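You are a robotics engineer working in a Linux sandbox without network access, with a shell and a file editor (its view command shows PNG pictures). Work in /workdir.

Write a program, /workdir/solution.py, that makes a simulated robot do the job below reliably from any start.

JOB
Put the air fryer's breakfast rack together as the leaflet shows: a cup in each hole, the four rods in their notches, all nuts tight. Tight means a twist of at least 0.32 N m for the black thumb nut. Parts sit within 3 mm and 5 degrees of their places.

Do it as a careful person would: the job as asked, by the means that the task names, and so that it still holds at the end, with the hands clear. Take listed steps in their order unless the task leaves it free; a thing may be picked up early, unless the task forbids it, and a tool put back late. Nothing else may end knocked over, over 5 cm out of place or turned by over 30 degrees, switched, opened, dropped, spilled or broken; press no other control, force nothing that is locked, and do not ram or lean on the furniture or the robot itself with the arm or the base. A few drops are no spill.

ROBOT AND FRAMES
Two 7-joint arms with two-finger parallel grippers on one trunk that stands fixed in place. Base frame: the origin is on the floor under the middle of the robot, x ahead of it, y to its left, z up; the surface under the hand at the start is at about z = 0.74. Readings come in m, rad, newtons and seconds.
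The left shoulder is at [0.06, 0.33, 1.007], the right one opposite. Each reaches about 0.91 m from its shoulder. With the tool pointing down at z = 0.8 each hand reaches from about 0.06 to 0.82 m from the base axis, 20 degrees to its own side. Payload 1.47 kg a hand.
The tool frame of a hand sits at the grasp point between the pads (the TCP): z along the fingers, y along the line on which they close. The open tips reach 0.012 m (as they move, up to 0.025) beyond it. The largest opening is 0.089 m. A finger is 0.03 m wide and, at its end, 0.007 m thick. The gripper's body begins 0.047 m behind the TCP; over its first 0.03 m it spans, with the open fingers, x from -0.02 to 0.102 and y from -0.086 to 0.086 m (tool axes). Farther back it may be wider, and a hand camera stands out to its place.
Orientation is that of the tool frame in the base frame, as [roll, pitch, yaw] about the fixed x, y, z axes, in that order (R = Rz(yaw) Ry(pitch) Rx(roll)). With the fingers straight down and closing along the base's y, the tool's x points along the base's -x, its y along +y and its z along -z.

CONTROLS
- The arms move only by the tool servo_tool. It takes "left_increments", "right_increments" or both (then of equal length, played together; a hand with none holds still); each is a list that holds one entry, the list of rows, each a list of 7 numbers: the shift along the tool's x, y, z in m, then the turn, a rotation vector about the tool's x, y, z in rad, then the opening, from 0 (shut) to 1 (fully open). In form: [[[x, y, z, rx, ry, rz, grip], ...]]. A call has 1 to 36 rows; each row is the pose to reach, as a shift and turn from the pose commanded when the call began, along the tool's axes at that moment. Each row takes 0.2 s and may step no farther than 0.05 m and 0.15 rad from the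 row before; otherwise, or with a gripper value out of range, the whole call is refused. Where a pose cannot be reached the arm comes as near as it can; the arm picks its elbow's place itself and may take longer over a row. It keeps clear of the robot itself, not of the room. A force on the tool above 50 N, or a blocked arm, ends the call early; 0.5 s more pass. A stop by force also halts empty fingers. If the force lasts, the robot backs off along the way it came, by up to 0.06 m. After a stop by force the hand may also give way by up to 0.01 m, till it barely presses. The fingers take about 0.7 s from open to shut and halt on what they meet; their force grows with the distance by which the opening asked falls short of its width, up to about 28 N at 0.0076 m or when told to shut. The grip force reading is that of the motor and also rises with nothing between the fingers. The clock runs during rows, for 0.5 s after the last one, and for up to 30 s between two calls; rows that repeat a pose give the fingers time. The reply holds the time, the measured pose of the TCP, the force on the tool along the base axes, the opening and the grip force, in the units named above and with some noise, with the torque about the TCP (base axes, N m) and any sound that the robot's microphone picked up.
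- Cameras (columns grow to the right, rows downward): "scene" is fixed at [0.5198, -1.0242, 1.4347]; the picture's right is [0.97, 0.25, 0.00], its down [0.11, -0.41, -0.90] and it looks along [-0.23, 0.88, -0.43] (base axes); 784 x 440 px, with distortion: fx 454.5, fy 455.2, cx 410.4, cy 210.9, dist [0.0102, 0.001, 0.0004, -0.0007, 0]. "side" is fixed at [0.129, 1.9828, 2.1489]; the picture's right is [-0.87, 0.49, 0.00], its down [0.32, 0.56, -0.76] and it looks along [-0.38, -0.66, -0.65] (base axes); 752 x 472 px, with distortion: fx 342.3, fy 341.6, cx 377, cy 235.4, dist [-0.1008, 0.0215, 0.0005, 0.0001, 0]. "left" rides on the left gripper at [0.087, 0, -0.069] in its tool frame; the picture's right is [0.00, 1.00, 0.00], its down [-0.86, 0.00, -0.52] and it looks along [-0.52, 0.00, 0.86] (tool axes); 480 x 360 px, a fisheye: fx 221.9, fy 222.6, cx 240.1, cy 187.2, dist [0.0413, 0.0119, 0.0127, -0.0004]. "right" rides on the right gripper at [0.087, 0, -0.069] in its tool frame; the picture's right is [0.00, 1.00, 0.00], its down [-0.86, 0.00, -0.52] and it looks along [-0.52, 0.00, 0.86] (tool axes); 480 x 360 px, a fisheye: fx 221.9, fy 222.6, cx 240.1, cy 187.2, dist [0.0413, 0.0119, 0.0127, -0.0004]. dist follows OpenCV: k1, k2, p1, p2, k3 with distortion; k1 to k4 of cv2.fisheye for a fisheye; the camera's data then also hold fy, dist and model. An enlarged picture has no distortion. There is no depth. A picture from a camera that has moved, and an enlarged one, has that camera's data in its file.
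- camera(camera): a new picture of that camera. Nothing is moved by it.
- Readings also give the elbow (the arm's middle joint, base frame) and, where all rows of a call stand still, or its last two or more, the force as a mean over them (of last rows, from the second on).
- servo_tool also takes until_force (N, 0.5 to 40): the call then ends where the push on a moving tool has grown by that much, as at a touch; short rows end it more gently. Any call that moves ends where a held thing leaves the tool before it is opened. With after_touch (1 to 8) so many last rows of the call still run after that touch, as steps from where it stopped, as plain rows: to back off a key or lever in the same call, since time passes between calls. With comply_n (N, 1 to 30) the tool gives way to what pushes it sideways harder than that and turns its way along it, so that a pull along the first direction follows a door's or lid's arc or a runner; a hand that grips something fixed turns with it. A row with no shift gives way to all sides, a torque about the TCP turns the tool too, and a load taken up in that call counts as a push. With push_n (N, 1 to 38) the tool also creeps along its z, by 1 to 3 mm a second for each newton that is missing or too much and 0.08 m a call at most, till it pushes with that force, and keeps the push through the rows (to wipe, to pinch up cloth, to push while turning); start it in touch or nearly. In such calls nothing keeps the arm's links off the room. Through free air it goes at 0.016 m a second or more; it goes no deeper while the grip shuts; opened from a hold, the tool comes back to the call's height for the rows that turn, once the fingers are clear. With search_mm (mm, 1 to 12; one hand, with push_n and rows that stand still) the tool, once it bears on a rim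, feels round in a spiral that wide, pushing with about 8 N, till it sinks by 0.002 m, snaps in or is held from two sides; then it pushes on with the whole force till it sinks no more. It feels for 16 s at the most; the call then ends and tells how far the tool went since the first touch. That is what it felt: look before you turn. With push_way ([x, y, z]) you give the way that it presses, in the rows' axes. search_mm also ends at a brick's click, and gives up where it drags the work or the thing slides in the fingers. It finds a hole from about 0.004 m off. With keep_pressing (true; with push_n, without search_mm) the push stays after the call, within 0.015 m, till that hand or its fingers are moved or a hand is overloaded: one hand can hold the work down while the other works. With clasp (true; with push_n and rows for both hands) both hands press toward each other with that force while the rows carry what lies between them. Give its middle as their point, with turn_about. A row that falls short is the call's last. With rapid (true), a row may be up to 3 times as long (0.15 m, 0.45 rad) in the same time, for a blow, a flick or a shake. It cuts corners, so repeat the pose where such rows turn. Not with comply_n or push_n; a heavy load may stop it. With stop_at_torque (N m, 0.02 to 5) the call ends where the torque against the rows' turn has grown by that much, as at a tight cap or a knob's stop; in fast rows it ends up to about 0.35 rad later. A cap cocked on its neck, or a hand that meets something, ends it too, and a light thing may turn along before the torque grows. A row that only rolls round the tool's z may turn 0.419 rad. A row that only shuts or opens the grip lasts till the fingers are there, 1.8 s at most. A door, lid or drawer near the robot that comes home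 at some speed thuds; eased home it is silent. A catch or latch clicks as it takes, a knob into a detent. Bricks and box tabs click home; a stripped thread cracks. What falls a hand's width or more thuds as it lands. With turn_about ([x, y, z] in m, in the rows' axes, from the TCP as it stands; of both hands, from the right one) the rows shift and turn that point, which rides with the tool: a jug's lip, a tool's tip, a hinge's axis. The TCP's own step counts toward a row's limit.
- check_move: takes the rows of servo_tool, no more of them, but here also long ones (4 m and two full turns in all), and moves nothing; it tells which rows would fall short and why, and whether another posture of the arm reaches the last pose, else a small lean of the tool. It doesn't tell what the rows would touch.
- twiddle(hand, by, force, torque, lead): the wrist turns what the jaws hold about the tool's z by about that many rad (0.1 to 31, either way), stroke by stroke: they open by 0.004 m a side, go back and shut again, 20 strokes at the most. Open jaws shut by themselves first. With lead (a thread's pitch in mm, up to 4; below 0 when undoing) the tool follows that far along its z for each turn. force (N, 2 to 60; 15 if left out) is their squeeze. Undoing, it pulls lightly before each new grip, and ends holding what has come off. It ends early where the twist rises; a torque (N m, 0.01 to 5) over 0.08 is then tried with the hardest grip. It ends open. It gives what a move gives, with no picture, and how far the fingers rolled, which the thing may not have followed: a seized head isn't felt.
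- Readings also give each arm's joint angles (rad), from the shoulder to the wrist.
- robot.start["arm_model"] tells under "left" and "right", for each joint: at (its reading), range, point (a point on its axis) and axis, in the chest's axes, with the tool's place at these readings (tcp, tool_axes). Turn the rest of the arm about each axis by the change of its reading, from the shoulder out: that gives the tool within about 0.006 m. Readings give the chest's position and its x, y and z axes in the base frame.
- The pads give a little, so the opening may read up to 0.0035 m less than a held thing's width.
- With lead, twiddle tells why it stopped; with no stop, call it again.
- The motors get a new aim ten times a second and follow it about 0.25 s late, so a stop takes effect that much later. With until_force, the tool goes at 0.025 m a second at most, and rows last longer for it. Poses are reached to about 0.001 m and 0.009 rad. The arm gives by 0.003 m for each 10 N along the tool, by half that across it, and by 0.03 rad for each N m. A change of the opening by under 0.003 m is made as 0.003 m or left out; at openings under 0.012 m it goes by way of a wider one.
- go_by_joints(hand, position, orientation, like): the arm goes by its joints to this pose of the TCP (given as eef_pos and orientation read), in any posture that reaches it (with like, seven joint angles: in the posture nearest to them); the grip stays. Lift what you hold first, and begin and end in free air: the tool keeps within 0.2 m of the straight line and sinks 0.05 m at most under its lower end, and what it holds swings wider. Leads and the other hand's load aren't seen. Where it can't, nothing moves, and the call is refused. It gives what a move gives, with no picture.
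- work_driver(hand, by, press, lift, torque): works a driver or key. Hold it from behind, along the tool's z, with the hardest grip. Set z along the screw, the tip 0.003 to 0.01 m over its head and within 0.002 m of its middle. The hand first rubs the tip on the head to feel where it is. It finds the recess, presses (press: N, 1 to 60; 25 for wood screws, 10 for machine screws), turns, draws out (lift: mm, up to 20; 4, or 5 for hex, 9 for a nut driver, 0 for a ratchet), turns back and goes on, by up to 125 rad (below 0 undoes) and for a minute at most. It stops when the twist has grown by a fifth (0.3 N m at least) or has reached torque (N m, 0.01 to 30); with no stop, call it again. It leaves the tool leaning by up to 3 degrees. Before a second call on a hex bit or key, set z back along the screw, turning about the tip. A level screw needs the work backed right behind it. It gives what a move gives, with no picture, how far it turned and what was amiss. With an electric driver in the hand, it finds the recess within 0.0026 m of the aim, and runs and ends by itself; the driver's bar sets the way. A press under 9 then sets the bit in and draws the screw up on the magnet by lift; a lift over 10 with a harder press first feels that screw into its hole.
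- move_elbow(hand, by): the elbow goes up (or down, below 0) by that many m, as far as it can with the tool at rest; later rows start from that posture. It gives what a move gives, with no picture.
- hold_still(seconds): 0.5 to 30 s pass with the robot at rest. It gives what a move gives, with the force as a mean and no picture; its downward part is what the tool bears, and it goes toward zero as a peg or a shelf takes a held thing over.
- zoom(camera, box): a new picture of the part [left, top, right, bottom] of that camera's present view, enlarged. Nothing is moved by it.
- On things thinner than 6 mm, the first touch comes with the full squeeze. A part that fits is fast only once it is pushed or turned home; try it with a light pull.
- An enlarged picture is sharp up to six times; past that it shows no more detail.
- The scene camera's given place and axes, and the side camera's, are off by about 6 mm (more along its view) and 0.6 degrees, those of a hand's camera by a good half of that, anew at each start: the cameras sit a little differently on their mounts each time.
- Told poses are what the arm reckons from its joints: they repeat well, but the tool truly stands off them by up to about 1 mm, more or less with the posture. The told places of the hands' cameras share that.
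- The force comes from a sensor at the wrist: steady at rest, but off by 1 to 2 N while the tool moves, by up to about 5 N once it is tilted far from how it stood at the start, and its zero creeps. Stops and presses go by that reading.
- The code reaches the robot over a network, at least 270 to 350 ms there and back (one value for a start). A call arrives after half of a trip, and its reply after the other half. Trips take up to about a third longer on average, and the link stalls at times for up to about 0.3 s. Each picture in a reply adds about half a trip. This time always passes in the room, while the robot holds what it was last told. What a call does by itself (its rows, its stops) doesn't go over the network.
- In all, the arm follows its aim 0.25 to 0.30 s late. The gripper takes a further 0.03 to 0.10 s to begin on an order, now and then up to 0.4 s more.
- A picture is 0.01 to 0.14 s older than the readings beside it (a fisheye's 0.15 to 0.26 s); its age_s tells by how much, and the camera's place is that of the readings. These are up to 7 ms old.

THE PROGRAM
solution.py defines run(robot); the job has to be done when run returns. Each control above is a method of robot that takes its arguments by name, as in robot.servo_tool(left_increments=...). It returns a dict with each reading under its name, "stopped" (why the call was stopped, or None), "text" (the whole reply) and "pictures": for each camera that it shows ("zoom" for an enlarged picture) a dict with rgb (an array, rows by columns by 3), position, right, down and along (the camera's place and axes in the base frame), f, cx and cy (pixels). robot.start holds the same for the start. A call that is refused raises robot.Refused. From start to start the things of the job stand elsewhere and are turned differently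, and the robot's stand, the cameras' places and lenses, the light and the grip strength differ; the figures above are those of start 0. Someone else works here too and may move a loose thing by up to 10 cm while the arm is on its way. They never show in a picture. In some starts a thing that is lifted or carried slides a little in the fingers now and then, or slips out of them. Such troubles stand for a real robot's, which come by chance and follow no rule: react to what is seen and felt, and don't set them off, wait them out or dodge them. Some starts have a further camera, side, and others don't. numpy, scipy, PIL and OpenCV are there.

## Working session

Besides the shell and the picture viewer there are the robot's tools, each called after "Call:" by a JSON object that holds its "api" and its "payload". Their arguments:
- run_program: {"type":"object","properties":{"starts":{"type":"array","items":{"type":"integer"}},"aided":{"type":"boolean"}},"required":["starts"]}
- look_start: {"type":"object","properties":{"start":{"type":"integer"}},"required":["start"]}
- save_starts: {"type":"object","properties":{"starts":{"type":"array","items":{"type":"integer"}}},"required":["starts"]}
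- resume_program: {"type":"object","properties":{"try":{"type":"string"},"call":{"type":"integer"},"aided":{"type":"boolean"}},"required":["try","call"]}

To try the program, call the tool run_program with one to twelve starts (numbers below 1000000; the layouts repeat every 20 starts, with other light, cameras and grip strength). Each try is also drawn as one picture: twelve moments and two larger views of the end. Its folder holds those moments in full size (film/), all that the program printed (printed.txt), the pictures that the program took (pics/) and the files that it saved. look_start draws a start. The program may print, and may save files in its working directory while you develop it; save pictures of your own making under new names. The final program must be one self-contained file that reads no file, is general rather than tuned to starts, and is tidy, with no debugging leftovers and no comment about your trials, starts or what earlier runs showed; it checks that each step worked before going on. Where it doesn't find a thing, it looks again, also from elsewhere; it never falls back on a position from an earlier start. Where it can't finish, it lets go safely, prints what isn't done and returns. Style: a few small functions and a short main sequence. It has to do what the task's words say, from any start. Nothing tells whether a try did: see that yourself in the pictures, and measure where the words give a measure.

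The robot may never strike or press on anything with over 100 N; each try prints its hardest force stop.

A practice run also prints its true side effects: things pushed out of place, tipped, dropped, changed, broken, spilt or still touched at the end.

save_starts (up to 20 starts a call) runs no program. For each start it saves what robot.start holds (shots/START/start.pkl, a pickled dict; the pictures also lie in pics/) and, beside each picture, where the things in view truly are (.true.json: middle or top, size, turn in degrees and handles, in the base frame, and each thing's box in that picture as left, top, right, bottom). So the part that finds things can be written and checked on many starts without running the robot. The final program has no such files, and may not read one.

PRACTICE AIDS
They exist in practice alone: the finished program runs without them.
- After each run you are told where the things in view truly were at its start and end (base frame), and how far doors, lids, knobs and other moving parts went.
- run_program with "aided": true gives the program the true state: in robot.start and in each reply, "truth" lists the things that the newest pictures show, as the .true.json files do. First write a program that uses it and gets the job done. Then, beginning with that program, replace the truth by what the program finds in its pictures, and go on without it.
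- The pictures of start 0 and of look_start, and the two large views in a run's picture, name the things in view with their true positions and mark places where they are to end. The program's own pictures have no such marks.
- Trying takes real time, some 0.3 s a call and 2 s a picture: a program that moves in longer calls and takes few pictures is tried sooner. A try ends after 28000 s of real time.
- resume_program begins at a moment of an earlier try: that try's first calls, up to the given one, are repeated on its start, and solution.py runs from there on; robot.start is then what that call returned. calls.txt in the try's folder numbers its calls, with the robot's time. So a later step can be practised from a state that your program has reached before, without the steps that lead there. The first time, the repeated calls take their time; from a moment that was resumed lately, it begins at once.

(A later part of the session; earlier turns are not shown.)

Call:
{"api": "run_program", "payload": {"starts": [0,1,2,3,4,5]}}

```text
start 0: the program ran to its end; ended at 757 s after 485 calls; force stops 0; side effects: fr roller2 is still touched; picture: runs/026_start0/film.png
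truly, at the start (base frame, m): rack base middle [0.475, 0.138, 0.79], turned 177.0 degrees; cup plate middle [0.55, 0.415, 0.766], turned -90.0 degrees; egg cup middle [0.433, 0.519, 0.759], turned -143.0 degrees; egg cup middle [0.425, 0.415, 0.759], turned -90.0 degrees; egg cup middle [0.425, 0.339, 0.759], turned -90.0 degrees; egg cup middle [0.351, 0.491, 0.759], turned -90.0 degrees; egg cup middle [0.351, 0.415, 0.759], turned -90.0 degrees; egg cup middle [0.351, 0.339, 0.759], turned -90.0 degrees; side frame middle [0.613, -0.11, 0.775], turned -90.0 degrees; keeper bar middle [0.531, -0.11, 0.756], turned -90.0 degrees; side frame middle [0.573, -0.11, 0.775], turned -90.0 degrees; keeper bar middle [0.493, -0.11, 0.756], turned -90.0 degrees; sausage rod middle [0.452, -0.155, 0.758], turned 0.0 degrees; sausage rod middle [0.414, -0.155, 0.758], turned 0.0 degrees; sausage rod middle [0.376, -0.155, 0.758], turned 0.0 degrees; sausage rod middle [0.338, -0.155, 0.758], turned 0.0 degrees
truly, at the end (base frame, m): rack base middle [0.415, 0.088, 0.79], turned 180.0 degrees; cup plate middle [0.414, 0.087, 0.769], turned 180.0 degrees; egg cup middle [0.414, 0.054, 0.759], turned 99.0 degrees; egg cup middle [0.361, 0.055, 0.759], turned -105.0 degrees; egg cup middle [0.414, 0.118, 0.759], turned 178.0 degrees; egg cup middle [0.361, 0.119, 0.759], turned -119.0 degrees; egg cup middle [0.468, 0.055, 0.759], turned 72.0 degrees; egg cup middle [0.467, 0.119, 0.759], turned 88.0 degrees; side frame middle [0.507, 0.089, 0.792], turned -90.0 degrees; keeper bar middle [0.531, -0.11, 0.756], turned -90.0 degrees; side frame middle [0.323, 0.089, 0.792], turned -90.0 degrees; keeper bar middle [0.493, -0.11, 0.756], turned -90.0 degrees; sausage rod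 middle [0.414, 0.13, 0.814], turned -90.0 degrees; sausage rod middle [0.415, 0.102, 0.814], turned -90.0 degrees; sausage rod middle [0.415, 0.102, 0.826], turned -90.0 degrees; sausage rod middle [0.338, -0.155, 0.758], turned 0.0 degrees
step 0 call 51 the cup plate didn't go home
step 0 call 67 the cup plate didn't go home
step 8 call 340 the side frame didn't go home
step 8 call 353 the side frame didn't go home
step 11 call 447 the rack isn't where it was
step 11 call 457 the rack isn't where it was
step 11 call 473 the sausage rod didn't go home
step 11 call 485 the sausage rod didn't go home
TROUBLE 11 the sausage rod didn't go home
real 429

start 1: the program ran to its end; ended at 1170 s after 626 calls; force stops 0; side effects: fr tray r is still touched; picture: runs/026_start1/film.png
truly, at the start (base frame, m): rack base middle [0.551, 0.073, 0.79], turned 106.0 degrees; cup plate middle [0.615, 0.369, 0.766], turned -90.0 degrees; egg cup middle [0.49, 0.445, 0.759], turned -90.0 degrees; egg cup middle [0.49, 0.369, 0.759], turned -90.0 degrees; egg cup middle [0.49, 0.293, 0.759], turned -90.0 degrees; egg cup middle [0.416, 0.445, 0.759], turned -90.0 degrees; egg cup middle [0.416, 0.369, 0.759], turned -90.0 degrees; egg cup middle [0.416, 0.293, 0.759], turned -90.0 degrees; side frame middle [0.663, -0.16, 0.775], turned -90.0 degrees; keeper bar middle [0.581, -0.16, 0.756], turned -90.0 degrees; side frame middle [0.623, -0.16, 0.775], turned -90.0 degrees; keeper bar middle [0.543, -0.16, 0.756], turned -90.0 degrees; sausage rod middle [0.503, -0.205, 0.758], turned 0.0 degrees; sausage rod middle [0.465, -0.205, 0.758], turned 0.0 degrees; sausage rod middle [0.427, -0.205, 0.758], turned 0.0 degrees; sausage rod middle [0.389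, -0.205, 0.758], turned 0.0 degrees
truly, at the end (base frame, m): rack base middle [0.463, 0.043, 0.79], turned 180.0 degrees; cup plate middle [0.462, 0.042, 0.769], turned 180.0 degrees; egg cup middle [0.462, 0.01, 0.759], turned 164.0 degrees; egg cup middle [0.462, 0.073, 0.759], turned 175.0 degrees; egg cup middle [0.409, 0.075, 0.759], turned -85.0 degrees; egg cup middle [0.408, 0.01, 0.759], turned -108.0 degrees; egg cup middle [0.515, 0.074, 0.759], turned 83.0 degrees; egg cup middle [0.515, 0.01, 0.759], turned 101.0 degrees; side frame middle [0.555, 0.043, 0.792], turned -90.0 degrees; keeper bar middle [0.555, 0.043, 0.827], turned -90.0 degrees; side frame middle [0.37, 0.043, 0.792], turned -90.0 degrees; keeper bar middle [0.371, 0.044, 0.827], turned -90.0 degrees; sausage rod middle [0.463, 0.084, 0.814], turned -90.0 degrees; sausage rod middle [0.462, 0.057, 0.814], turned -90.0 degrees; sausage rod middle [0.463, 0.03, 0.814], turned -90.0 degrees; sausage rod middle [0.463, 0.003, 0.814], turned -90.0 degrees
step 0 call 50 the cup plate didn't go home
step 16 call 550 the fingers missed the thumb nut
step 17 call 593 the fingers met something on the way to the thumb nut
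step 17 call 604 the fingers met something on the way to the thumb nut
step 17 call 615 the fingers met something on the way to the thumb nut
step 17 call 626 the fingers met something on the way to the thumb nut
TROUBLE 17 the fingers met something on the way to the thumb nut
real 685

start 2: the program ran to its end; ended at 409 s after 255 calls; force stops 0; side effects: none; picture: runs/026_start2/film.png
truly, at the start (base frame, m): rack base middle [0.394, 0.074, 0.79], turned 74.0 degrees; cup plate middle [0.501, 0.36, 0.766], turned -90.0 degrees; egg cup middle [0.376, 0.436, 0.759], turned -90.0 degrees; egg cup middle [0.376, 0.36, 0.759], turned -90.0 degrees; egg cup middle [0.376, 0.284, 0.759], turned -90.0 degrees; egg cup middle [0.302, 0.436, 0.759], turned -90.0 degrees; egg cup middle [0.302, 0.36, 0.759], turned -90.0 degrees; egg cup middle [0.302, 0.284, 0.759], turned -90.0 degrees; side frame middle [0.563, -0.16, 0.775], turned -90.0 degrees; keeper bar middle [0.481, -0.16, 0.756], turned -90.0 degrees; side frame middle [0.523, -0.16, 0.775], turned -90.0 degrees; keeper bar middle [0.443, -0.16, 0.756], turned -90.0 degrees; sausage rod middle [0.403, -0.205, 0.758], turned 0.0 degrees; sausage rod middle [0.365, -0.205, 0.758], turned 0.0 degrees; sausage rod middle [0.327, -0.205, 0.758], turned 0.0 degrees; sausage rod middle [0.289, -0.205, 0.758], turned 0.0 degrees
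truly, at the end (base frame, m): rack base middle [0.363, 0.043, 0.79], turned 0.0 degrees; cup plate middle [0.363, 0.043, 0.769], turned 0.0 degrees; egg cup middle [0.362, 0.01, 0.759], turned 161.0 degrees; egg cup middle [0.416, 0.075, 0.759], turned 83.0 degrees; egg cup middle [0.31, 0.075, 0.759], turned -82.0 degrees; egg cup middle [0.362, 0.074, 0.759], turned 160.0 degrees; egg cup middle [0.416, 0.011, 0.759], turned 82.0 degrees; egg cup middle [0.31, 0.01, 0.759], turned -79.0 degrees; side frame middle [0.563, -0.16, 0.775], turned -90.0 degrees; keeper bar middle [0.481, -0.16, 0.756], turned -90.0 degrees; side frame middle [0.523, -0.16, 0.775], turned -90.0 degrees; keeper bar middle [0.443, -0.16, 0.756], turned -90.0 degrees; sausage rod middle [0.403, -0.205, 0.758], turned 0.0 degrees; sausage rod middle [0.365, -0.205, 0.758], turned 0.0 degrees; sausage rod middle [0.327, -0.205, 0.758], turned 0.0 degrees; sausage rod middle [0.289, -0.205, 0.758], turned 0.0 degrees
TROUBLE 7 the views of the base don't agree
real 234

start 3: the program ran to its end; ended at 475 s after 328 calls; force stops 0; side effects: fr frame1 is still touched; picture: runs/026_start3/film.png
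truly, at the start (base frame, m): rack base middle [0.41, 0.17, 0.79], turned -177.0 degrees; cup plate middle [0.5, 0.465, 0.766], turned -90.0 degrees; egg cup middle [0.37, 0.549, 0.759], turned 61.0 degrees; egg cup middle [0.375, 0.465, 0.759], turned -90.0 degrees; egg cup middle [0.375, 0.389, 0.759], turned -90.0 degrees; egg cup middle [0.301, 0.541, 0.759], turned -90.0 degrees; egg cup middle [0.301, 0.465, 0.759], turned -90.0 degrees; egg cup middle [0.301, 0.389, 0.759], turned -90.0 degrees; side frame middle [0.563, -0.06, 0.775], turned -90.0 degrees; keeper bar middle [0.481, -0.06, 0.756], turned -90.0 degrees; side frame middle [0.523, -0.06, 0.775], turned -90.0 degrees; keeper bar middle [0.443, -0.06, 0.756], turned -90.0 degrees; sausage rod middle [0.402, -0.105, 0.758], turned 0.0 degrees; sausage rod middle [0.364, -0.105, 0.758], turned 0.0 degrees; sausage rod middle [0.326, -0.105, 0.758], turned 0.0 degrees; sausage rod middle [0.288, -0.105, 0.758], turned 0.0 degrees
truly, at the end (base frame, m): rack base middle [0.361, 0.147, 0.79], turned 180.0 degrees; cup plate middle [0.361, 0.146, 0.769], turned 180.0 degrees; egg cup middle [0.361, 0.177, 0.759], turned -64.0 degrees; egg cup middle [0.415, 0.113, 0.759], turned 68.0 degrees; egg cup middle [0.308, 0.178, 0.759], turned -102.0 degrees; egg cup middle [0.362, 0.113, 0.759], turned 138.0 degrees; egg cup middle [0.414, 0.178, 0.759], turned 65.0 degrees; egg cup middle [0.308, 0.115, 0.759], turned -105.0 degrees; side frame middle [0.563, -0.06, 0.775], turned -90.0 degrees; keeper bar middle [0.481, -0.06, 0.756], turned -90.0 degrees; side frame middle [0.454, 0.147, 0.858], turned -90.0 degrees; keeper bar middle [0.443, -0.06, 0.756], turned -90.0 degrees; sausage rod middle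 [0.402, -0.105, 0.758], turned 0.0 degrees; sausage rod middle [0.364, -0.105, 0.758], turned 0.0 degrees; sausage rod middle [0.326, -0.105, 0.758], turned 0.0 degrees; sausage rod middle [0.288, -0.105, 0.758], turned 0.0 degrees
step 7 call 290 the side frame didn't go home
step 7 call 302 the side frame didn't go home
step 7 call 314 the side frame didn't go home
step 7 call 328 the side frame didn't go home
TROUBLE 7 the side frame didn't go home
real 277

start 4: the program ran to its end; ended at 393 s after 256 calls; force stops 0; side effects: none; picture: runs/026_start4/film.png
truly, at the start (base frame, m): rack base middle [0.443, 0.088, 0.79], turned -154.0 degrees; cup plate middle [0.5, 0.365, 0.766], turned -90.0 degrees; egg cup middle [0.375, 0.441, 0.759], turned -90.0 degrees; egg cup middle [0.375, 0.365, 0.759], turned -90.0 degrees; egg cup middle [0.375, 0.289, 0.759], turned -90.0 degrees; egg cup middle [0.301, 0.441, 0.759], turned -90.0 degrees; egg cup middle [0.301, 0.365, 0.759], turned -90.0 degrees; egg cup middle [0.301, 0.289, 0.759], turned -90.0 degrees; side frame middle [0.563, -0.16, 0.775], turned -90.0 degrees; keeper bar middle [0.481, -0.16, 0.756], turned -90.0 degrees; side frame middle [0.523, -0.16, 0.775], turned -90.0 degrees; keeper bar middle [0.443, -0.16, 0.756], turned -90.0 degrees; sausage rod middle [0.402, -0.205, 0.758], turned 0.0 degrees; sausage rod middle [0.364, -0.205, 0.758], turned 0.0 degrees; sausage rod middle [0.326, -0.205, 0.758], turned 0.0 degrees; sausage rod middle [0.288, -0.205, 0.758], turned 0.0 degrees
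truly, at the end (base frame, m): rack base middle [0.367, 0.036, 0.79], turned 180.0 degrees; cup plate middle [0.366, 0.035, 0.769], turned 180.0 degrees; egg cup middle [0.366, 0.068, 0.759], turned 161.0 degrees; egg cup middle [0.366, 0.002, 0.759], turned 173.0 degrees; egg cup middle [0.313, 0.068, 0.759], turned -82.0 degrees; egg cup middle [0.419, 0.067, 0.759], turned 66.0 degrees; egg cup middle [0.419, 0.003, 0.759], turned 81.0 degrees; egg cup middle [0.313, 0.003, 0.759], turned -80.0 degrees; side frame middle [0.563, -0.16, 0.775], turned -90.0 degrees; keeper bar middle [0.481, -0.16, 0.756], turned -90.0 degrees; side frame middle [0.523, -0.16, 0.775], turned -90.0 degrees; keeper bar middle [0.443, -0.16, 0.756], turned -90.0 degrees; sausage rod middle [0.402, -0.205, 0.758], turned 0.0 degrees; sausage rod middle [0.364, -0.205, 0.758], turned 0.0 degrees; sausage rod middle [0.326, -0.205, 0.758], turned 0.0 degrees; sausage rod middle [0.288, -0.205, 0.758], turned 0.0 degrees
TROUBLE 7 the views of the base don't agree
real 225

start 5: the program ran to its end; ended at 1658 s after 794 calls; force stops 0; side effects: none; picture: runs/026_start5/film.png
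truly, at the start (base frame, m): rack base middle [0.396, 0.132, 0.79], turned -55.0 degrees; cup plate middle [0.5, 0.415, 0.766], turned -90.0 degrees; egg cup middle [0.388, 0.502, 0.759], turned -91.0 degrees; egg cup middle [0.375, 0.415, 0.759], turned -90.0 degrees; egg cup middle [0.375, 0.339, 0.759], turned -90.0 degrees; egg cup middle [0.301, 0.491, 0.759], turned -90.0 degrees; egg cup middle [0.301, 0.415, 0.759], turned -90.0 degrees; egg cup middle [0.301, 0.339, 0.759], turned -90.0 degrees; side frame middle [0.563, -0.11, 0.775], turned -90.0 degrees; keeper bar middle [0.481, -0.11, 0.756], turned -90.0 degrees; side frame middle [0.523, -0.11, 0.775], turned -90.0 degrees; keeper bar middle [0.443, -0.11, 0.756], turned -90.0 degrees; sausage rod middle [0.403, -0.155, 0.758], turned 0.0 degrees; sausage rod middle [0.365, -0.155, 0.758], turned 0.0 degrees; sausage rod middle [0.327, -0.155, 0.758], turned 0.0 degrees; sausage rod middle [0.289, -0.155, 0.758], turned 0.0 degrees
truly, at the end (base frame, m): rack base middle [0.363, 0.093, 0.79], turned -1.0 degrees; cup plate middle [0.362, 0.092, 0.769], turned 179.0 degrees; egg cup middle [0.362, 0.059, 0.759], turned 151.0 degrees; egg cup middle [0.363, 0.124, 0.759], turned 163.0 degrees; egg cup middle [0.415, 0.06, 0.759], turned 83.0 degrees; egg cup middle [0.309, 0.06, 0.759], turned -119.0 degrees; egg cup middle [0.308, 0.124, 0.759], turned -109.0 degrees; egg cup middle [0.415, 0.124, 0.759], turned 87.0 degrees; side frame middle [0.455, 0.092, 0.792], turned -91.0 degrees; keeper bar middle [0.455, 0.092, 0.827], turned -91.0 degrees; side frame middle [0.271, 0.094, 0.792], turned -91.0 degrees; keeper bar middle [0.271, 0.094, 0.827], turned -91.0 degrees; sausage rod middle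 [0.363, 0.134, 0.814], turned -91.0 degrees; sausage rod middle [0.363, 0.107, 0.814], turned -91.0 degrees; sausage rod middle [0.363, 0.08, 0.814], turned -91.0 degrees; sausage rod middle [0.363, 0.053, 0.814], turned -91.0 degrees
step 5 call 192 the fingers met something on the way to the egg cup
real 1229
```

```bash
cd /workdir; for s in 0 1 2 3 4 5; do echo "== $s"; grep -h "calibrated" runs/026_start$s/log.txt | cut -c1-200; grep -v jaws runs/026_start$s/log.txt | sed -n '/step 0/,/step 1/p' | grep -h "grip \|rack \|down\|over" | cut -c1-140; done
```

```text
== 0
[23 44s f21] calibrated left [-1.86  1.24 10.97  3.63  7.78  4.61] rms 0.1144 [(0.8653846153846154), (0.8197115384615384), (0.7860576923076923), (0.8221153846153846)]
[288 466s f100] calibrated right [-2.28 -2.27  1.6   5.92  8.09  1.36] rms 0.377 [(0.7311827956989247), (0.6430976430976431), (0.6266233766233766), (0.6411960132890365)]
[41 79s f31] grip [-0.04  0.98  1.21  0.68 -3.68  1.26] 0.92 0.012
[46 79s f32] rack [ 0.34 -0.11  0.12  0.    0.   -0.3 ] 0.88
[50 92s f32] over [ 0.35  0.29  0.37 -2.92 -0.68  3.31] [ 0.4 -0.3 -1.9]
[51 94s f32] down [ 1.1  -0.45 69.16 -2.91 -0.68  3.32] [ 0.2  0.  -1.7] [0.   0.02 0.  ] True
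[57 99s f33] grip [ -0.04   0.67   1.29 -11.16  -4.52  -1.18] 0.9 0.012
[62 99s f34] rack [-0.61  0.4   0.22  0.    0.    0.64] 0.89
[66 112s f34] over [-0.14 -0.1   0.16 -0.57 -1.5   1.22] [ 0.3 -0.1 -1.9]
[67 114s f34] down [ 0.39  0.13 69.36  0.44 -1.51  1.21] [ 0.3 -0.1 -1.9] [0.   0.04 0.  ] True
[73 119s f35] grip [  0.15   0.72   1.11 -11.66  -4.67  -1.15] 0.91 0.012
[78 119s f36] rack [-0.18  0.01  0.04  0.    0.   -0.33] 0.88
[80 128s f36] over [-0.14 -0.04 -0.23  1.92  2.37  2.53] [ 0.3 -0.4 -2. ]
[81 134s f36] down [ 0.84 -0.72  0.67 -1.06 -1.66  0.57] [-1.4 -0.5  0.6] [-0.08 -0.06 -0.14] True
== 1
[23 42s f21] calibrated left [-4.54  0.42  2.38  2.19  3.08 -2.47] rms 0.1289 [(0.7932692307692307), (0.78125), (0.7860576923076923), (0.7596153846153846)]
[273 439s f98] calibrated right [-0.08  2.4  -1.23 -2.1  -2.39  1.86] rms 0.2197 [(0.7180327868852459), (0.8848920863309353), (0.9142857142857143), (0.7938144329896907)]
[41 78s f31] grip [ 1.93 -0.32 -0.11  2.4  -2.67  1.46] 0.89 0.0121
[46 78s f32] rack [ 0.18 -0.07 -0.3  -0.    0.    0.11] 0.9
[49 89s f32] over [ 0.08 -0.02  0.04 -3.19  0.34 -1.45] [-0.5 -0.6 -1.8]
[50 91s f32] down [ 0.71  0.47 69.84  0.8  -2.67 -0.45] [-0.2 -0.4  0.7] [ 0.11 -0.02 -0.01] True
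[56 96s f33] grip [ 2.05 -0.56 -0.08  2.52 -2.19  0.42] 0.86 0.0121
[61 96s f34] rack [-0.05  0.09 -0.27  0.    0.   -0.76] 0.89
[63 106s f34] over [-0.31 -0.03  0.07  0.92  1.8   2.27] [-0.4 -0.3 -1.3]
[64 111s f34] down [ 0.3   0.52  0.47  3.11 -2.19  0.27] [-0.5 -0.3  0.8] [ 0.24 -0.07 -0.01] True
== 2
[23 44s f21] calibrated left [ 1.34  1.17  3.35  4.89 -0.85 -2.73] rms 0.1512 [(0.8004807692307693), (0.8249336870026526), (0.8461538461538461), (0.7524038461538461)]
[255 409s f96] calibrated right [-0.89  2.55 -5.49 -8.02  1.91 -3.75] rms 0.7048 [(0.5977011494252874), (0.8875968992248062), (0.8642857142857143), (0.7929824561403509)]
[41 77s f31] grip [-1.47 -0.32  0.6  -1.39 -2.93 -0.17] 0.88 0.012
[46 77s f32] rack [ 0.01  0.13 -0.32  0.    0.    0.52] 0.86
[48 86s f32] over [ 0.42  0.22 -0.14 -2.98 -0.93  0.29] [ 0.2  0.1 -1.7]
[49 91s f32] down [ 0.52  0.77  0.06 -2.98 -2.93  0.3 ] [-0.3  0.9  1.1] [ 0.14 -0.02  0.05] True
== 3
[23 40s f21] calibrated left [-0.06 -1.72 -2.21  5.98  1.56  9.16] rms 0.1069 [(0.7908653846153846), (0.7764423076923077), (0.7668269230769231), (0.8149038461538461)]
[256 382s f96] calibrated right [ 4.04  1.62  5.46  1.77 10.88 -1.33] rms 0.293 [(0.7071428571428572), (0.7250996015936255), (0.725), (0.6577181208053692)]
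[41 70s f31] grip [ 0.76  0.14  0.67 -0.18 -1.79 -3.28] 0.88 0.0121
[46 70s f32] rack [-0.02 -0.03 -0.36  0.   -0.   -0.78] 0.92
[48 78s f32] over [-0.18  0.03  0.32 -1.77 -3.78 -2.1 ] [ 0.4  0.  -1.1]
[49 84s f32] down [ 0.53  0.15  0.63 -1.77 -3.79 -2.1 ] [ 0.  -0.1 -1.2] [0.03 0.   0.  ] True
== 4
[23 41s f21] calibrated left [-3.09  0.26 -1.54  7.54  1.41  2.13] rms 0.1084 [(0.7801047120418848), (0.7596153846153846), (0.8004807692307693), (0.7980769230769231)]
[256 392s f96] calibrated right [-1.85 -3.05 -3.23  4.82  5.5  -2.05] rms 0.8427 [(0.7892857142857143), (0.85546875), (0.8861209964412812), (0.6312849162011173)]
[41 72s f31] grip [-0.89 -0.18  0.11  2.88 -4.17  1.48] 0.91 0.012
[46 72s f32] rack [-0.36  0.12 -0.26 -0.   -0.    0.3 ] 0.84
[49 82s f32] over [ 0.26  0.09 -0.23  1.29  2.83 -0.54] [ 0.2  0.  -1.7]
[50 88s f32] down [ 0.59 -0.45  0.27  1.28 -2.17  1.45] [-0.1 -0.3 -0.5] [ 0.14 -0.11 -0.03] True
== 5
[23 43s f21] calibrated left [-0.74 -2.28 -1.35  1.72  2.45 -4.66] rms 0.1185 [(0.7548076923076923), (0.8221153846153846), (0.8125), (0.7692307692307693)]
[272 441s f99] calibrated right [ 4.48  2.16  3.7  -0.64 -4.69 -0.63] rms 0.3968 [(0.660377358490566), (0.7748344370860927), (0.7737704918032787), (0.7740863787375415)]
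[41 77s f31] grip [ 0.86  0.46 -5.29  0.22 -1.15  0.97] 0.87 0.0122
[46 77s f32] rack [ 0.1   0.34 -0.24 -0.    0.   -0.51] 0.9
[50 89s f32] over [-0.3   0.04 -0.34 -1.37 -1.15 -2.94] [-0.1  0.2 -2. ]
[51 94s f32] down [ 0.1   0.28  0.86 -3.38 -1.14 -2.94] [-0.2  0.2 -2.1] [-0.03 -0.02 -0.01] True
```

```bash
cd /workdir; grep -v jaws runs/026_start3/log.txt | sed -n '/step 7/,$p' | grep -v "tray\|candid"| cut -c1-150; echo; grep -v jaws runs/026_start0/log.txt | sed -n '/step 7/,$p' | cut -c1-150
```

```text
[241 357s f84] === step 7 real 200
[256 382s f96] calibrated right [ 4.04  1.62  5.46  1.77 10.88 -1.33] rms 0.293 [(0.7071428571428572), (0.7250996015936255), (0.725), (0.6577181208053
[260 391s f97] side frame seen at [520.75 -59.03 805.28] 92.0 0.4
[264 395s f98] side frame seen at [561.48 -59.67 804.36] 91.4 0.42
[272 405s f107] side frame seen at [522.97 -60.49 803.51] 90.0 0.86
[277 414s f107] gripped 0.0027 25.1 [-0.3 -0.1  0.5] [-0.02  0.06 -0.27 -5.59  2.   -1.73]
[283 420s f108] grip [ -0.6    0.9    0.58  -3.45 -12.37  -1.78] 0.92 0.0027
[286 420s f109] rack [ 0.45  0.1   0.09  0.   -0.   -0.51] 0.64
[289 428s f109] over [ 0.18  0.33  0.73  0.13 -2.36 -0.03] [-0.3 -0.2  0. ]
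[290 430s f109] down [-0.4  -0.18 62.63  0.14 -3.36 -0.04] [-0.6 -0.3  0.4] [ 0.08 -0.01 -0.03] True
[290 430s f109] TROUBLE the side frame didn't go home
[296 435s f110] grip [-0.67  1.14 -2.42 -2.86  1.43 -1.94] 0.9 0.0027
[299 435s f111] rack [-0.95  0.01 -1.17  0.   -0.    5.38] 0.62
[301 441s f111] over [-0.07  0.03 -0.18 -1.26  1.44 -0.56] [-0.3 -0.2 -0.2]
[302 444s f111] down [ 0.31  0.33 61.73  0.73  3.44 -0.56] [ 0.  -0.3  0. ] [ 0.04 -0.02  0.  ] True
[302 444s f111] TROUBLE the side frame didn't go home
[308 449s f112] grip [-0.2   1.17 -6.7  -4.28  0.9  -3.38] 0.91 0.0027
[311 449s f113] rack [ 0.96  0.45  0.33  0.   -0.   -1.14] 0.6
[313 456s f113] over [-0.24 -0.26  0.05 -2.68  0.91  1.14] [-0.8 -0.4  0. ]
[314 458s f113] down [ 0.01 -0.08 62.75 -2.7   5.9  -0.85] [-0.5 -0.5  0.7] [ 0.   -0.05 -0.01] True
[314 458s f113] TROUBLE the side frame didn't go home
[320 463s f114] grip [-0.3   1.   -6.58 -4.01  3.41 -1.41] 0.9 0.0027
[323 463s f115] rack [ 0.1   0.16  0.45  0.   -0.    0.21] 0.6
[327 472s f115] over [-0.39 -0.32  0.66 -3.42 -1.59  0.9 ] [-0.4 -0.2  0.1]
[328 475s f115] down [-0.4  -0.24 63.16 -2.42  0.4   0.89] [-0.4 -0.1 -0.6] [ 0.04 -0.02  0.02] True
[328 475s f115] TROUBLE the side frame didn't go home
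[328 475s f115] TROUBLE the side frame didn't go home

[273 438s f88] === step 7 real 235
[288 466s f100] calibrated right [-2.28 -2.27  1.6   5.92  8.09  1.36] rms 0.377 [(0.7311827956989247), (0.6430976430976431), (0.6266233766233766), (0
[292 475s f101] side frame seen at [ 572.42 -110.29  802.73] 90.0 0.85
[297 485s f101] gripped 0.0028 24.8 [-0.1  0.1  0.5] [ 0.1  -0.09 -0.4  -1.59 -2.    0.5 ]
[303 493s f102] grip [ -0.82   0.92   1.04 -10.69  -5.71  -2.79] 0.91 0.0028
[306 493s f103] rack [-0.03  0.19  0.56 -0.    0.    1.01] 0.66
[308 500s f103] over [-0.16  0.17 -0.01 -0.11 -1.68  2.21] [-0.4  0.1 -0.3]
[309 506s f103] down [-0.26  0.37 -2.21 -0.09 -3.7   0.19] [-2.8 -1.7  2.5] [ 0.06 -0.01 -0.08] False
[317 514s f104] side frame seated [ 0.66  0.09 -2.6  -8.6  -8.64  0.83] 0.9
[317 514s f104] === step 8 real 276
[321 519s f105] side frame seen at [ 612.31 -110.19  803.06] 90.0 0.84
[326 529s f105] gripped 0.0028 24.8 [-0.2 -0.1  0.4] [0.39 0.01 0.18 1.59 2.   0.29]
[332 537s f106] grip [ -0.83   1.15  -0.04  -7.01 -10.69  -0.62] 0.93 0.0028
[335 537s f107] rack [ 0.06 -0.2   0.33 -0.    0.   -1.37] 0.63
[339 547s f107] over [ 0.31  0.04 -0.18 -1.41 -0.69 -1.27] [-0.4 -0.2 -0.4]
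[340 549s f107] down [ 0.41 -0.06 63.62 -1.42 -1.69 -1.26] [-0.4  0.   0.7] [ 0.04 -0.02  0.02] True
[340 549s f107] TROUBLE the side frame didn't go home
[346 554s f108] grip [ -1.07   1.18   0.3   -6.19 -12.99  -1.21] 0.91 0.0028
[349 554s f109] rack [-0.06 -0.11 -0.26 -0.    0.   -1.49] 0.62
[352 563s f109] over [ 0.09  0.02  0.16 -2.68  5.04  4.6 ] [-0.4  0.2 -0.4]
[353 565s f109] down [ 0.38  0.11 62.86 -2.63  6.01  4.66] [-0.6  0.   1.1] [-0.05 -0.04 -0.01] True
[353 565s f109] TROUBLE the side frame didn't go home
[359 570s f110] grip [ -0.92   1.03   0.37  -7.37 -10.69  -0.94] 0.93 0.0028
[362 570s f111] rack [ 0.18  0.08  0.31 -0.    0.    1.21] 0.6
[366 580s f111] over [ 0.12 -0.41 -0.37 -0.74  1.29 -3.32] [-0.4  0.  -0.7]
[367 586s f111] down [ 0.22  0.29 -2.07 -0.78 -1.69 -3.31] [-0.7 -0.4  1.1] [ 0.11 -0.01  0.04] False
[375 595s f112] side frame seated [ 0.66 -0.2  -2.74 -5.3  -2.95 -0.04] 0.85
[375 595s f112] === step 9 real 330
[379 600s f113] sausage rod seen at [ 452.21 -154.81  755.09] 89.9 0.93
[384 609s f113] gripped 0.0116 19.7 [-0.7 -0.4  0. ] [ 0.35 -0.26  0.27  1.59  3.    0.06]
[390 617s f114] grip [-0.72  0.58 -0.6  -1.59  3.22 -1.64] 0.81 0.0116
[391 617s f115] rack [ 0.03 -1.01 -0.56 -0.    0.    0.68] 0.61
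[395 626s f115] over [ 0.7   0.12  0.15 -0.    1.22 -2.86] [-0.3  0.2 -0.4]
[396 628s f115] down [-0.02 -0.17 -2.94  0.01  1.22 -2.86] [-0.3  0.   0. ] [ 0.   -0.01  0.  ] False
[404 637s f116] sausage rod seated [-0.11 -0.65 -0.04  0.    3.5  -2.28] 0.88
[404 637s f116] === step 10 real 354
[408 643s f117] sausage rod seen at [ 414.11 -154.67  754.94] 89.9 0.94
[413 652s f117] gripped 0.0116 19.3 [0.  0.1 0. ] [ 0.37  0.04  0.31 -3.59 -0.    0.66]
[419 660s f118] grip [-0.71  0.82  0.5   3.59 -4.6  -0.28] 0.76 0.0116
[420 660s f119] rack [ 0.09  0.13  0.02 -0.    0.   -0.29] 0.6
[422 666s f119] over [ 0.26 -0.21  0.45  2.   -2.6   0.79] [-0.7 -0.1  0. ]
[423 668s f119] down [ 0.25  0.13 -1.95  2.   -4.6   0.8 ] [-0.4  0.   1.4] [-0.01 -0.11 -0.02] False
[431 676s f120] sausage rod seated [ 0.38  0.29 -2.17 -0.   -3.36  1.96] 0.84
[431 676s f120] === step 11 real 377
[435 682s f121] sausage rod seen at [ 376.03 -154.83  755.1 ] 89.9 0.96
[440 692s f121] gripped 0.0116 21.4 [-0.4  0.3  0.3] [ 0.13  0.22  0.25 -0.59 -0.    1.21]
[446 700s f122] grip [-0.35  0.85 -0.19  0.59  1.24 -2.16] 0.72 0.0116
[447 700s f123] rack [-0.16 -0.08 -0.23  0.    0.    0.2 ] 0.5
[447 700s f123] TROUBLE the rack isn't where it was
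[456 714s f127] grip [-0.98  1.13 -0.43  0.59 -0.74 -0.75] 0.73 0.0116
[457 714s f128] rack [ 0.97 -0.15  0.03  0.   -0.    3.41] 0.16
[457 714s f128] TROUBLE the rack isn't where it was
[469 732s f135] grip [-0.39  0.86 -0.03  0.59 -1.92 -0.16] 0.78 0.0116
[470 732s f136] rack [-1.15  3.26 -0.31  0.    0.   -0.74] 0.63
[472 737s f136] over [-0.07 -0.21  0.03 -3.01  0.08  2.67] [-0.2  0.1 -0.4]
[473 739s f136] down [ 0.27  0.62  9.43 -3.   -1.92  2.68] [-0.3  0.   0.2] [-0.03 -0.07  0.  ] True
[473 739s f136] TROUBLE the sausage rod didn't go home
[479 746s f137] grip [-0.76  0.66  0.12  0.59 -3.18 -0.93] 0.79 0.0116
[480 746s f138] rack [-0.17 -0.1  -0.09  0.   -0.   -0.42] 0.59
[484 755s f138] over [-0.11  0.68 -0.12 -3.    0.82  0.32] [-0.4  0.3 -0.6]
[485 756s f138] down [-0.08  0.96  9.68 -1.   -1.18  0.32] [0.  0.  0.1] [-0.02  0.   -0.01] True
[485 756s f138] TROUBLE the sausage rod didn't go home
[485 756s f138] TROUBLE the sausage rod didn't go home
```

```bash
cd /workdir; grep -v jaws runs/026_start1/log.txt | sed -n '/step 16/,$p' | grep -v "TEXT\|STOP"| cut -c1-210 | head -32; echo; grep -v jaws runs/026_start5/log.txt | sed -n '/step 5/,/step 6/p' | cut -c1-210; grep -h "twists\|nut \[" runs/026_start5/log.txt | cut -c1-330
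```

```text
[538 929s f142] === step 16 real 541
[542 935s f150] thumb nut candidates [([0.661, -0.266], 0.87, 0.73), ([0.558, -0.353], 0.85, 0.73), ([0.652, -0.403], 0.84, 0.66), ([0.622, -0.529], 0.46, 0.61), ([0.561, -0.527], 0.45, 0.44)]
[545 940s f151] thumb nut seen at [ 661.62 -266.96  761.08] 6.1 1.0
[549 947s f151] gripped 0.0167 0.1 [ 0.1  0.2 -0.2] [-0.21 -0.21  0.02  1.6   4.   -1.99]
[550 948s f151] TROUBLE the fingers missed the thumb nut
[555 955s f159] thumb nut candidates [([0.579, -0.249], 0.86, 1.0), ([0.558, -0.353], 0.85, 0.72), ([0.652, -0.403], 0.84, 0.67), ([0.31, -0.459], 0.42, 0.46), ([0.561, -0.527], 0.48, 0.39)]
[558 961s f160] thumb nut seen at [ 579.08 -249.41  761.19] 8.9 1.0
[563 970s f160] gripped 0.0259 27.8 [ 0.2  0.3 -0.2] [ 0.45 -0.05  0.31  0.59 -2.   -0.4 ]
[568 978s f161] grip [-0.25  0.58 -0.8   6.64 10.39 77.3 ] 0.94 0.0259
[570 978s f162] rack [ 2.06 -1.17  0.09 -0.   -0.   10.41] 0.98
[572 983s f162] over [-0.13 -0.37 -0.01 -4.38 -3.35 -1.4 ] [ 0.2  0.2 -0.4]
[573 985s f162] down [ 0.03 -0.26  0.09 -2.37 -1.36 -1.4 ] [0.4 0.3 0.1] [-0.05  0.06 -0.01] True
[574 1035s f162] run down 13.998 False [    1.46    -1.03    -2.03   -13.68    -6.84 -1445.76]
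[576 1088s f162] run down 25.063 True [  -0.4     1.15   -3.89   -1.05    0.52 -946.92]
[583 1097s f163] thumb nut seated [  0.91  -0.37   0.52  -0.02   0.32 112.33] 0.99
[583 1097s f163] === step 17 real 653
[587 1103s f171] thumb nut candidates [([0.558, -0.353], 0.85, 0.73), ([0.653, -0.403], 0.85, 0.67), ([0.622, -0.53], 0.45, 0.62), ([0.316, -0.463], 0.43, 0.47), ([0.561, -0.526], 0.47, 0.36)]
[590 1108s f172] thumb nut seen at [ 559.48 -356.06  756.96] -2.6 1.0
[593 1114s f172] TROUBLE the fingers met something on the way to the thumb nut
[598 1121s f180] thumb nut candidates [([0.558, -0.353], 0.85, 0.75), ([0.652, -0.403], 0.85, 0.67), ([0.561, -0.526], 0.51, 0.41), ([0.309, -0.46], 0.4, 0.46), ([0.31, -0.144], 0.43, 0.35)]
[601 1126s f181] thumb nut seen at [ 559.52 -355.98  757.11] -2.6 1.0
[604 1132s f181] TROUBLE the fingers met something on the way to the thumb nut
[609 1141s f189] thumb nut candidates [([0.558, -0.353], 0.86, 0.72), ([0.652, -0.403], 0.85, 0.67), ([0.561, -0.527], 0.48, 0.45), ([0.31, -0.458], 0.44, 0.45), ([0.357, -0.532], 0.36, 0.42)]
[612 1146s f190] thumb nut seen at [ 559.37 -356.06  756.81] -2.6 1.0
[615 1152s f190] TROUBLE the fingers met something on the way to the thumb nut
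[620 1159s f198] thumb nut candidates [([0.558, -0.353], 0.85, 0.73), ([0.652, -0.403], 0.85, 0.66), ([0.561, -0.527], 0.47, 0.39), ([0.31, -0.46], 0.4, 0.39), ([0.311, -0.144], 0.39, 0.36)]
[623 1164s f199] thumb nut seen at [ 559.41 -356.27  757.1 ] -2.6 1.0
[626 1170s f199] TROUBLE the fingers met something on the way to the thumb nut
[626 1170s f199] TROUBLE the fingers met something on the way to the thumb nut

[182 295s f71] === step 5 real 175
[186 301s f73] egg cup candidates [([0.375, 0.338], 0.77, 0.79), ([0.3, 0.338], 0.78, 0.75)]
[189 306s f74] egg cup seen at [375.46 338.07 773.4 ] 1.5 0.97
[192 312s f74] TROUBLE the fingers met something on the way to the egg cup
[197 319s f76] egg cup candidates [([0.406, 0.381], 0.83, 0.79), ([0.3, 0.338], 0.77, 0.78)]
[200 324s f77] egg cup seen at [405.87 380.53 773.63] 8.4 0.94
[205 333s f77] gripped 0.0365 5.2 [0.4 0.4 1.9] [ 0.01  0.11  0.4   3.6   1.99 -3.18]
[210 341s f78] grip [-2.7   0.1  -1.   -4.5   4.92  3.17] 0.89 0.0365
[212 341s f79] rack [ 0.24 -0.18  0.31  0.   -0.   -0.37] 0.78
[213 341s f80] plate [-0.63 -0.67  0.62  0.    0.    1.01] 0.92
[217 351s f80] over [ 0.11  0.6   0.49 -4.1  -2.08  0.73] [ 0.2  0.3 -0.2]
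[218 354s f80] down [-0.26 -0.08 -1.51 -4.1  -2.09  2.7 ] [0.3 0.3 0.2] [-0.03  0.03 -0.01] True
[225 362s f81] egg cup seated [ 1.41  0.16 -0.01  0.13 -1.26 -0.  ] 0.98
[225 362s f81] === step 6 real 210
[641 1429s f180] nut [   0.6    -2.31   -0.03   -0.      0.   -162.74] 0.9815
[649 1445s f181] nut [-1.25 -1.1  -0.09  0.   -0.   12.42] 0.9722
[681 1491s f181] twists [0.13 0.14 0.12 0.15 0.26 0.19 0.23 0.25 0.3  0.16 0.2  0.28 0.17 0.08 0.15 0.35 0.25 0.34 0.26 0.46 0.41 0.49 0.53] 0.415 [ 1.3 -2.4  0.2] 0.024
[713 1534s f181] twists [0.14 0.16 0.18 0.22 0.26 0.26 0.28 0.34 0.26 0.34 0.28 0.29 0.4  0.4  0.27 0.3  0.25 0.24 0.23 0.15 0.22 0.23 0.48 0.42 0.57 0.47 0.59] 0.46 [-1.6  2.   0.8] 0.0243
[727 1558s f182] nut [ -2.36   2.24   0.14  -0.    -0.   -53.95] 0.9815
[736 1572s f183] nut [   0.85   -1.27   -0.14    0.     -0.   -105.08] 0.9537
[763 1612s f183] twists [0.12 0.13 0.14 0.11 0.24 0.31 0.24 0.24 0.37 0.41 0.36 0.39 0.35 0.3  0.45 0.31 0.52 0.55] 0.4133 [-2.2  3.   0.5] 0.025
[783 1640s f183] twists [0.04 0.15 0.06 0.17 0.21 0.12 0.29 0.22 0.34 0.3  0.35 0.41 0.43 0.47 0.49] 0.4083 [-1.4 -4.3  1.5] 0.024
```

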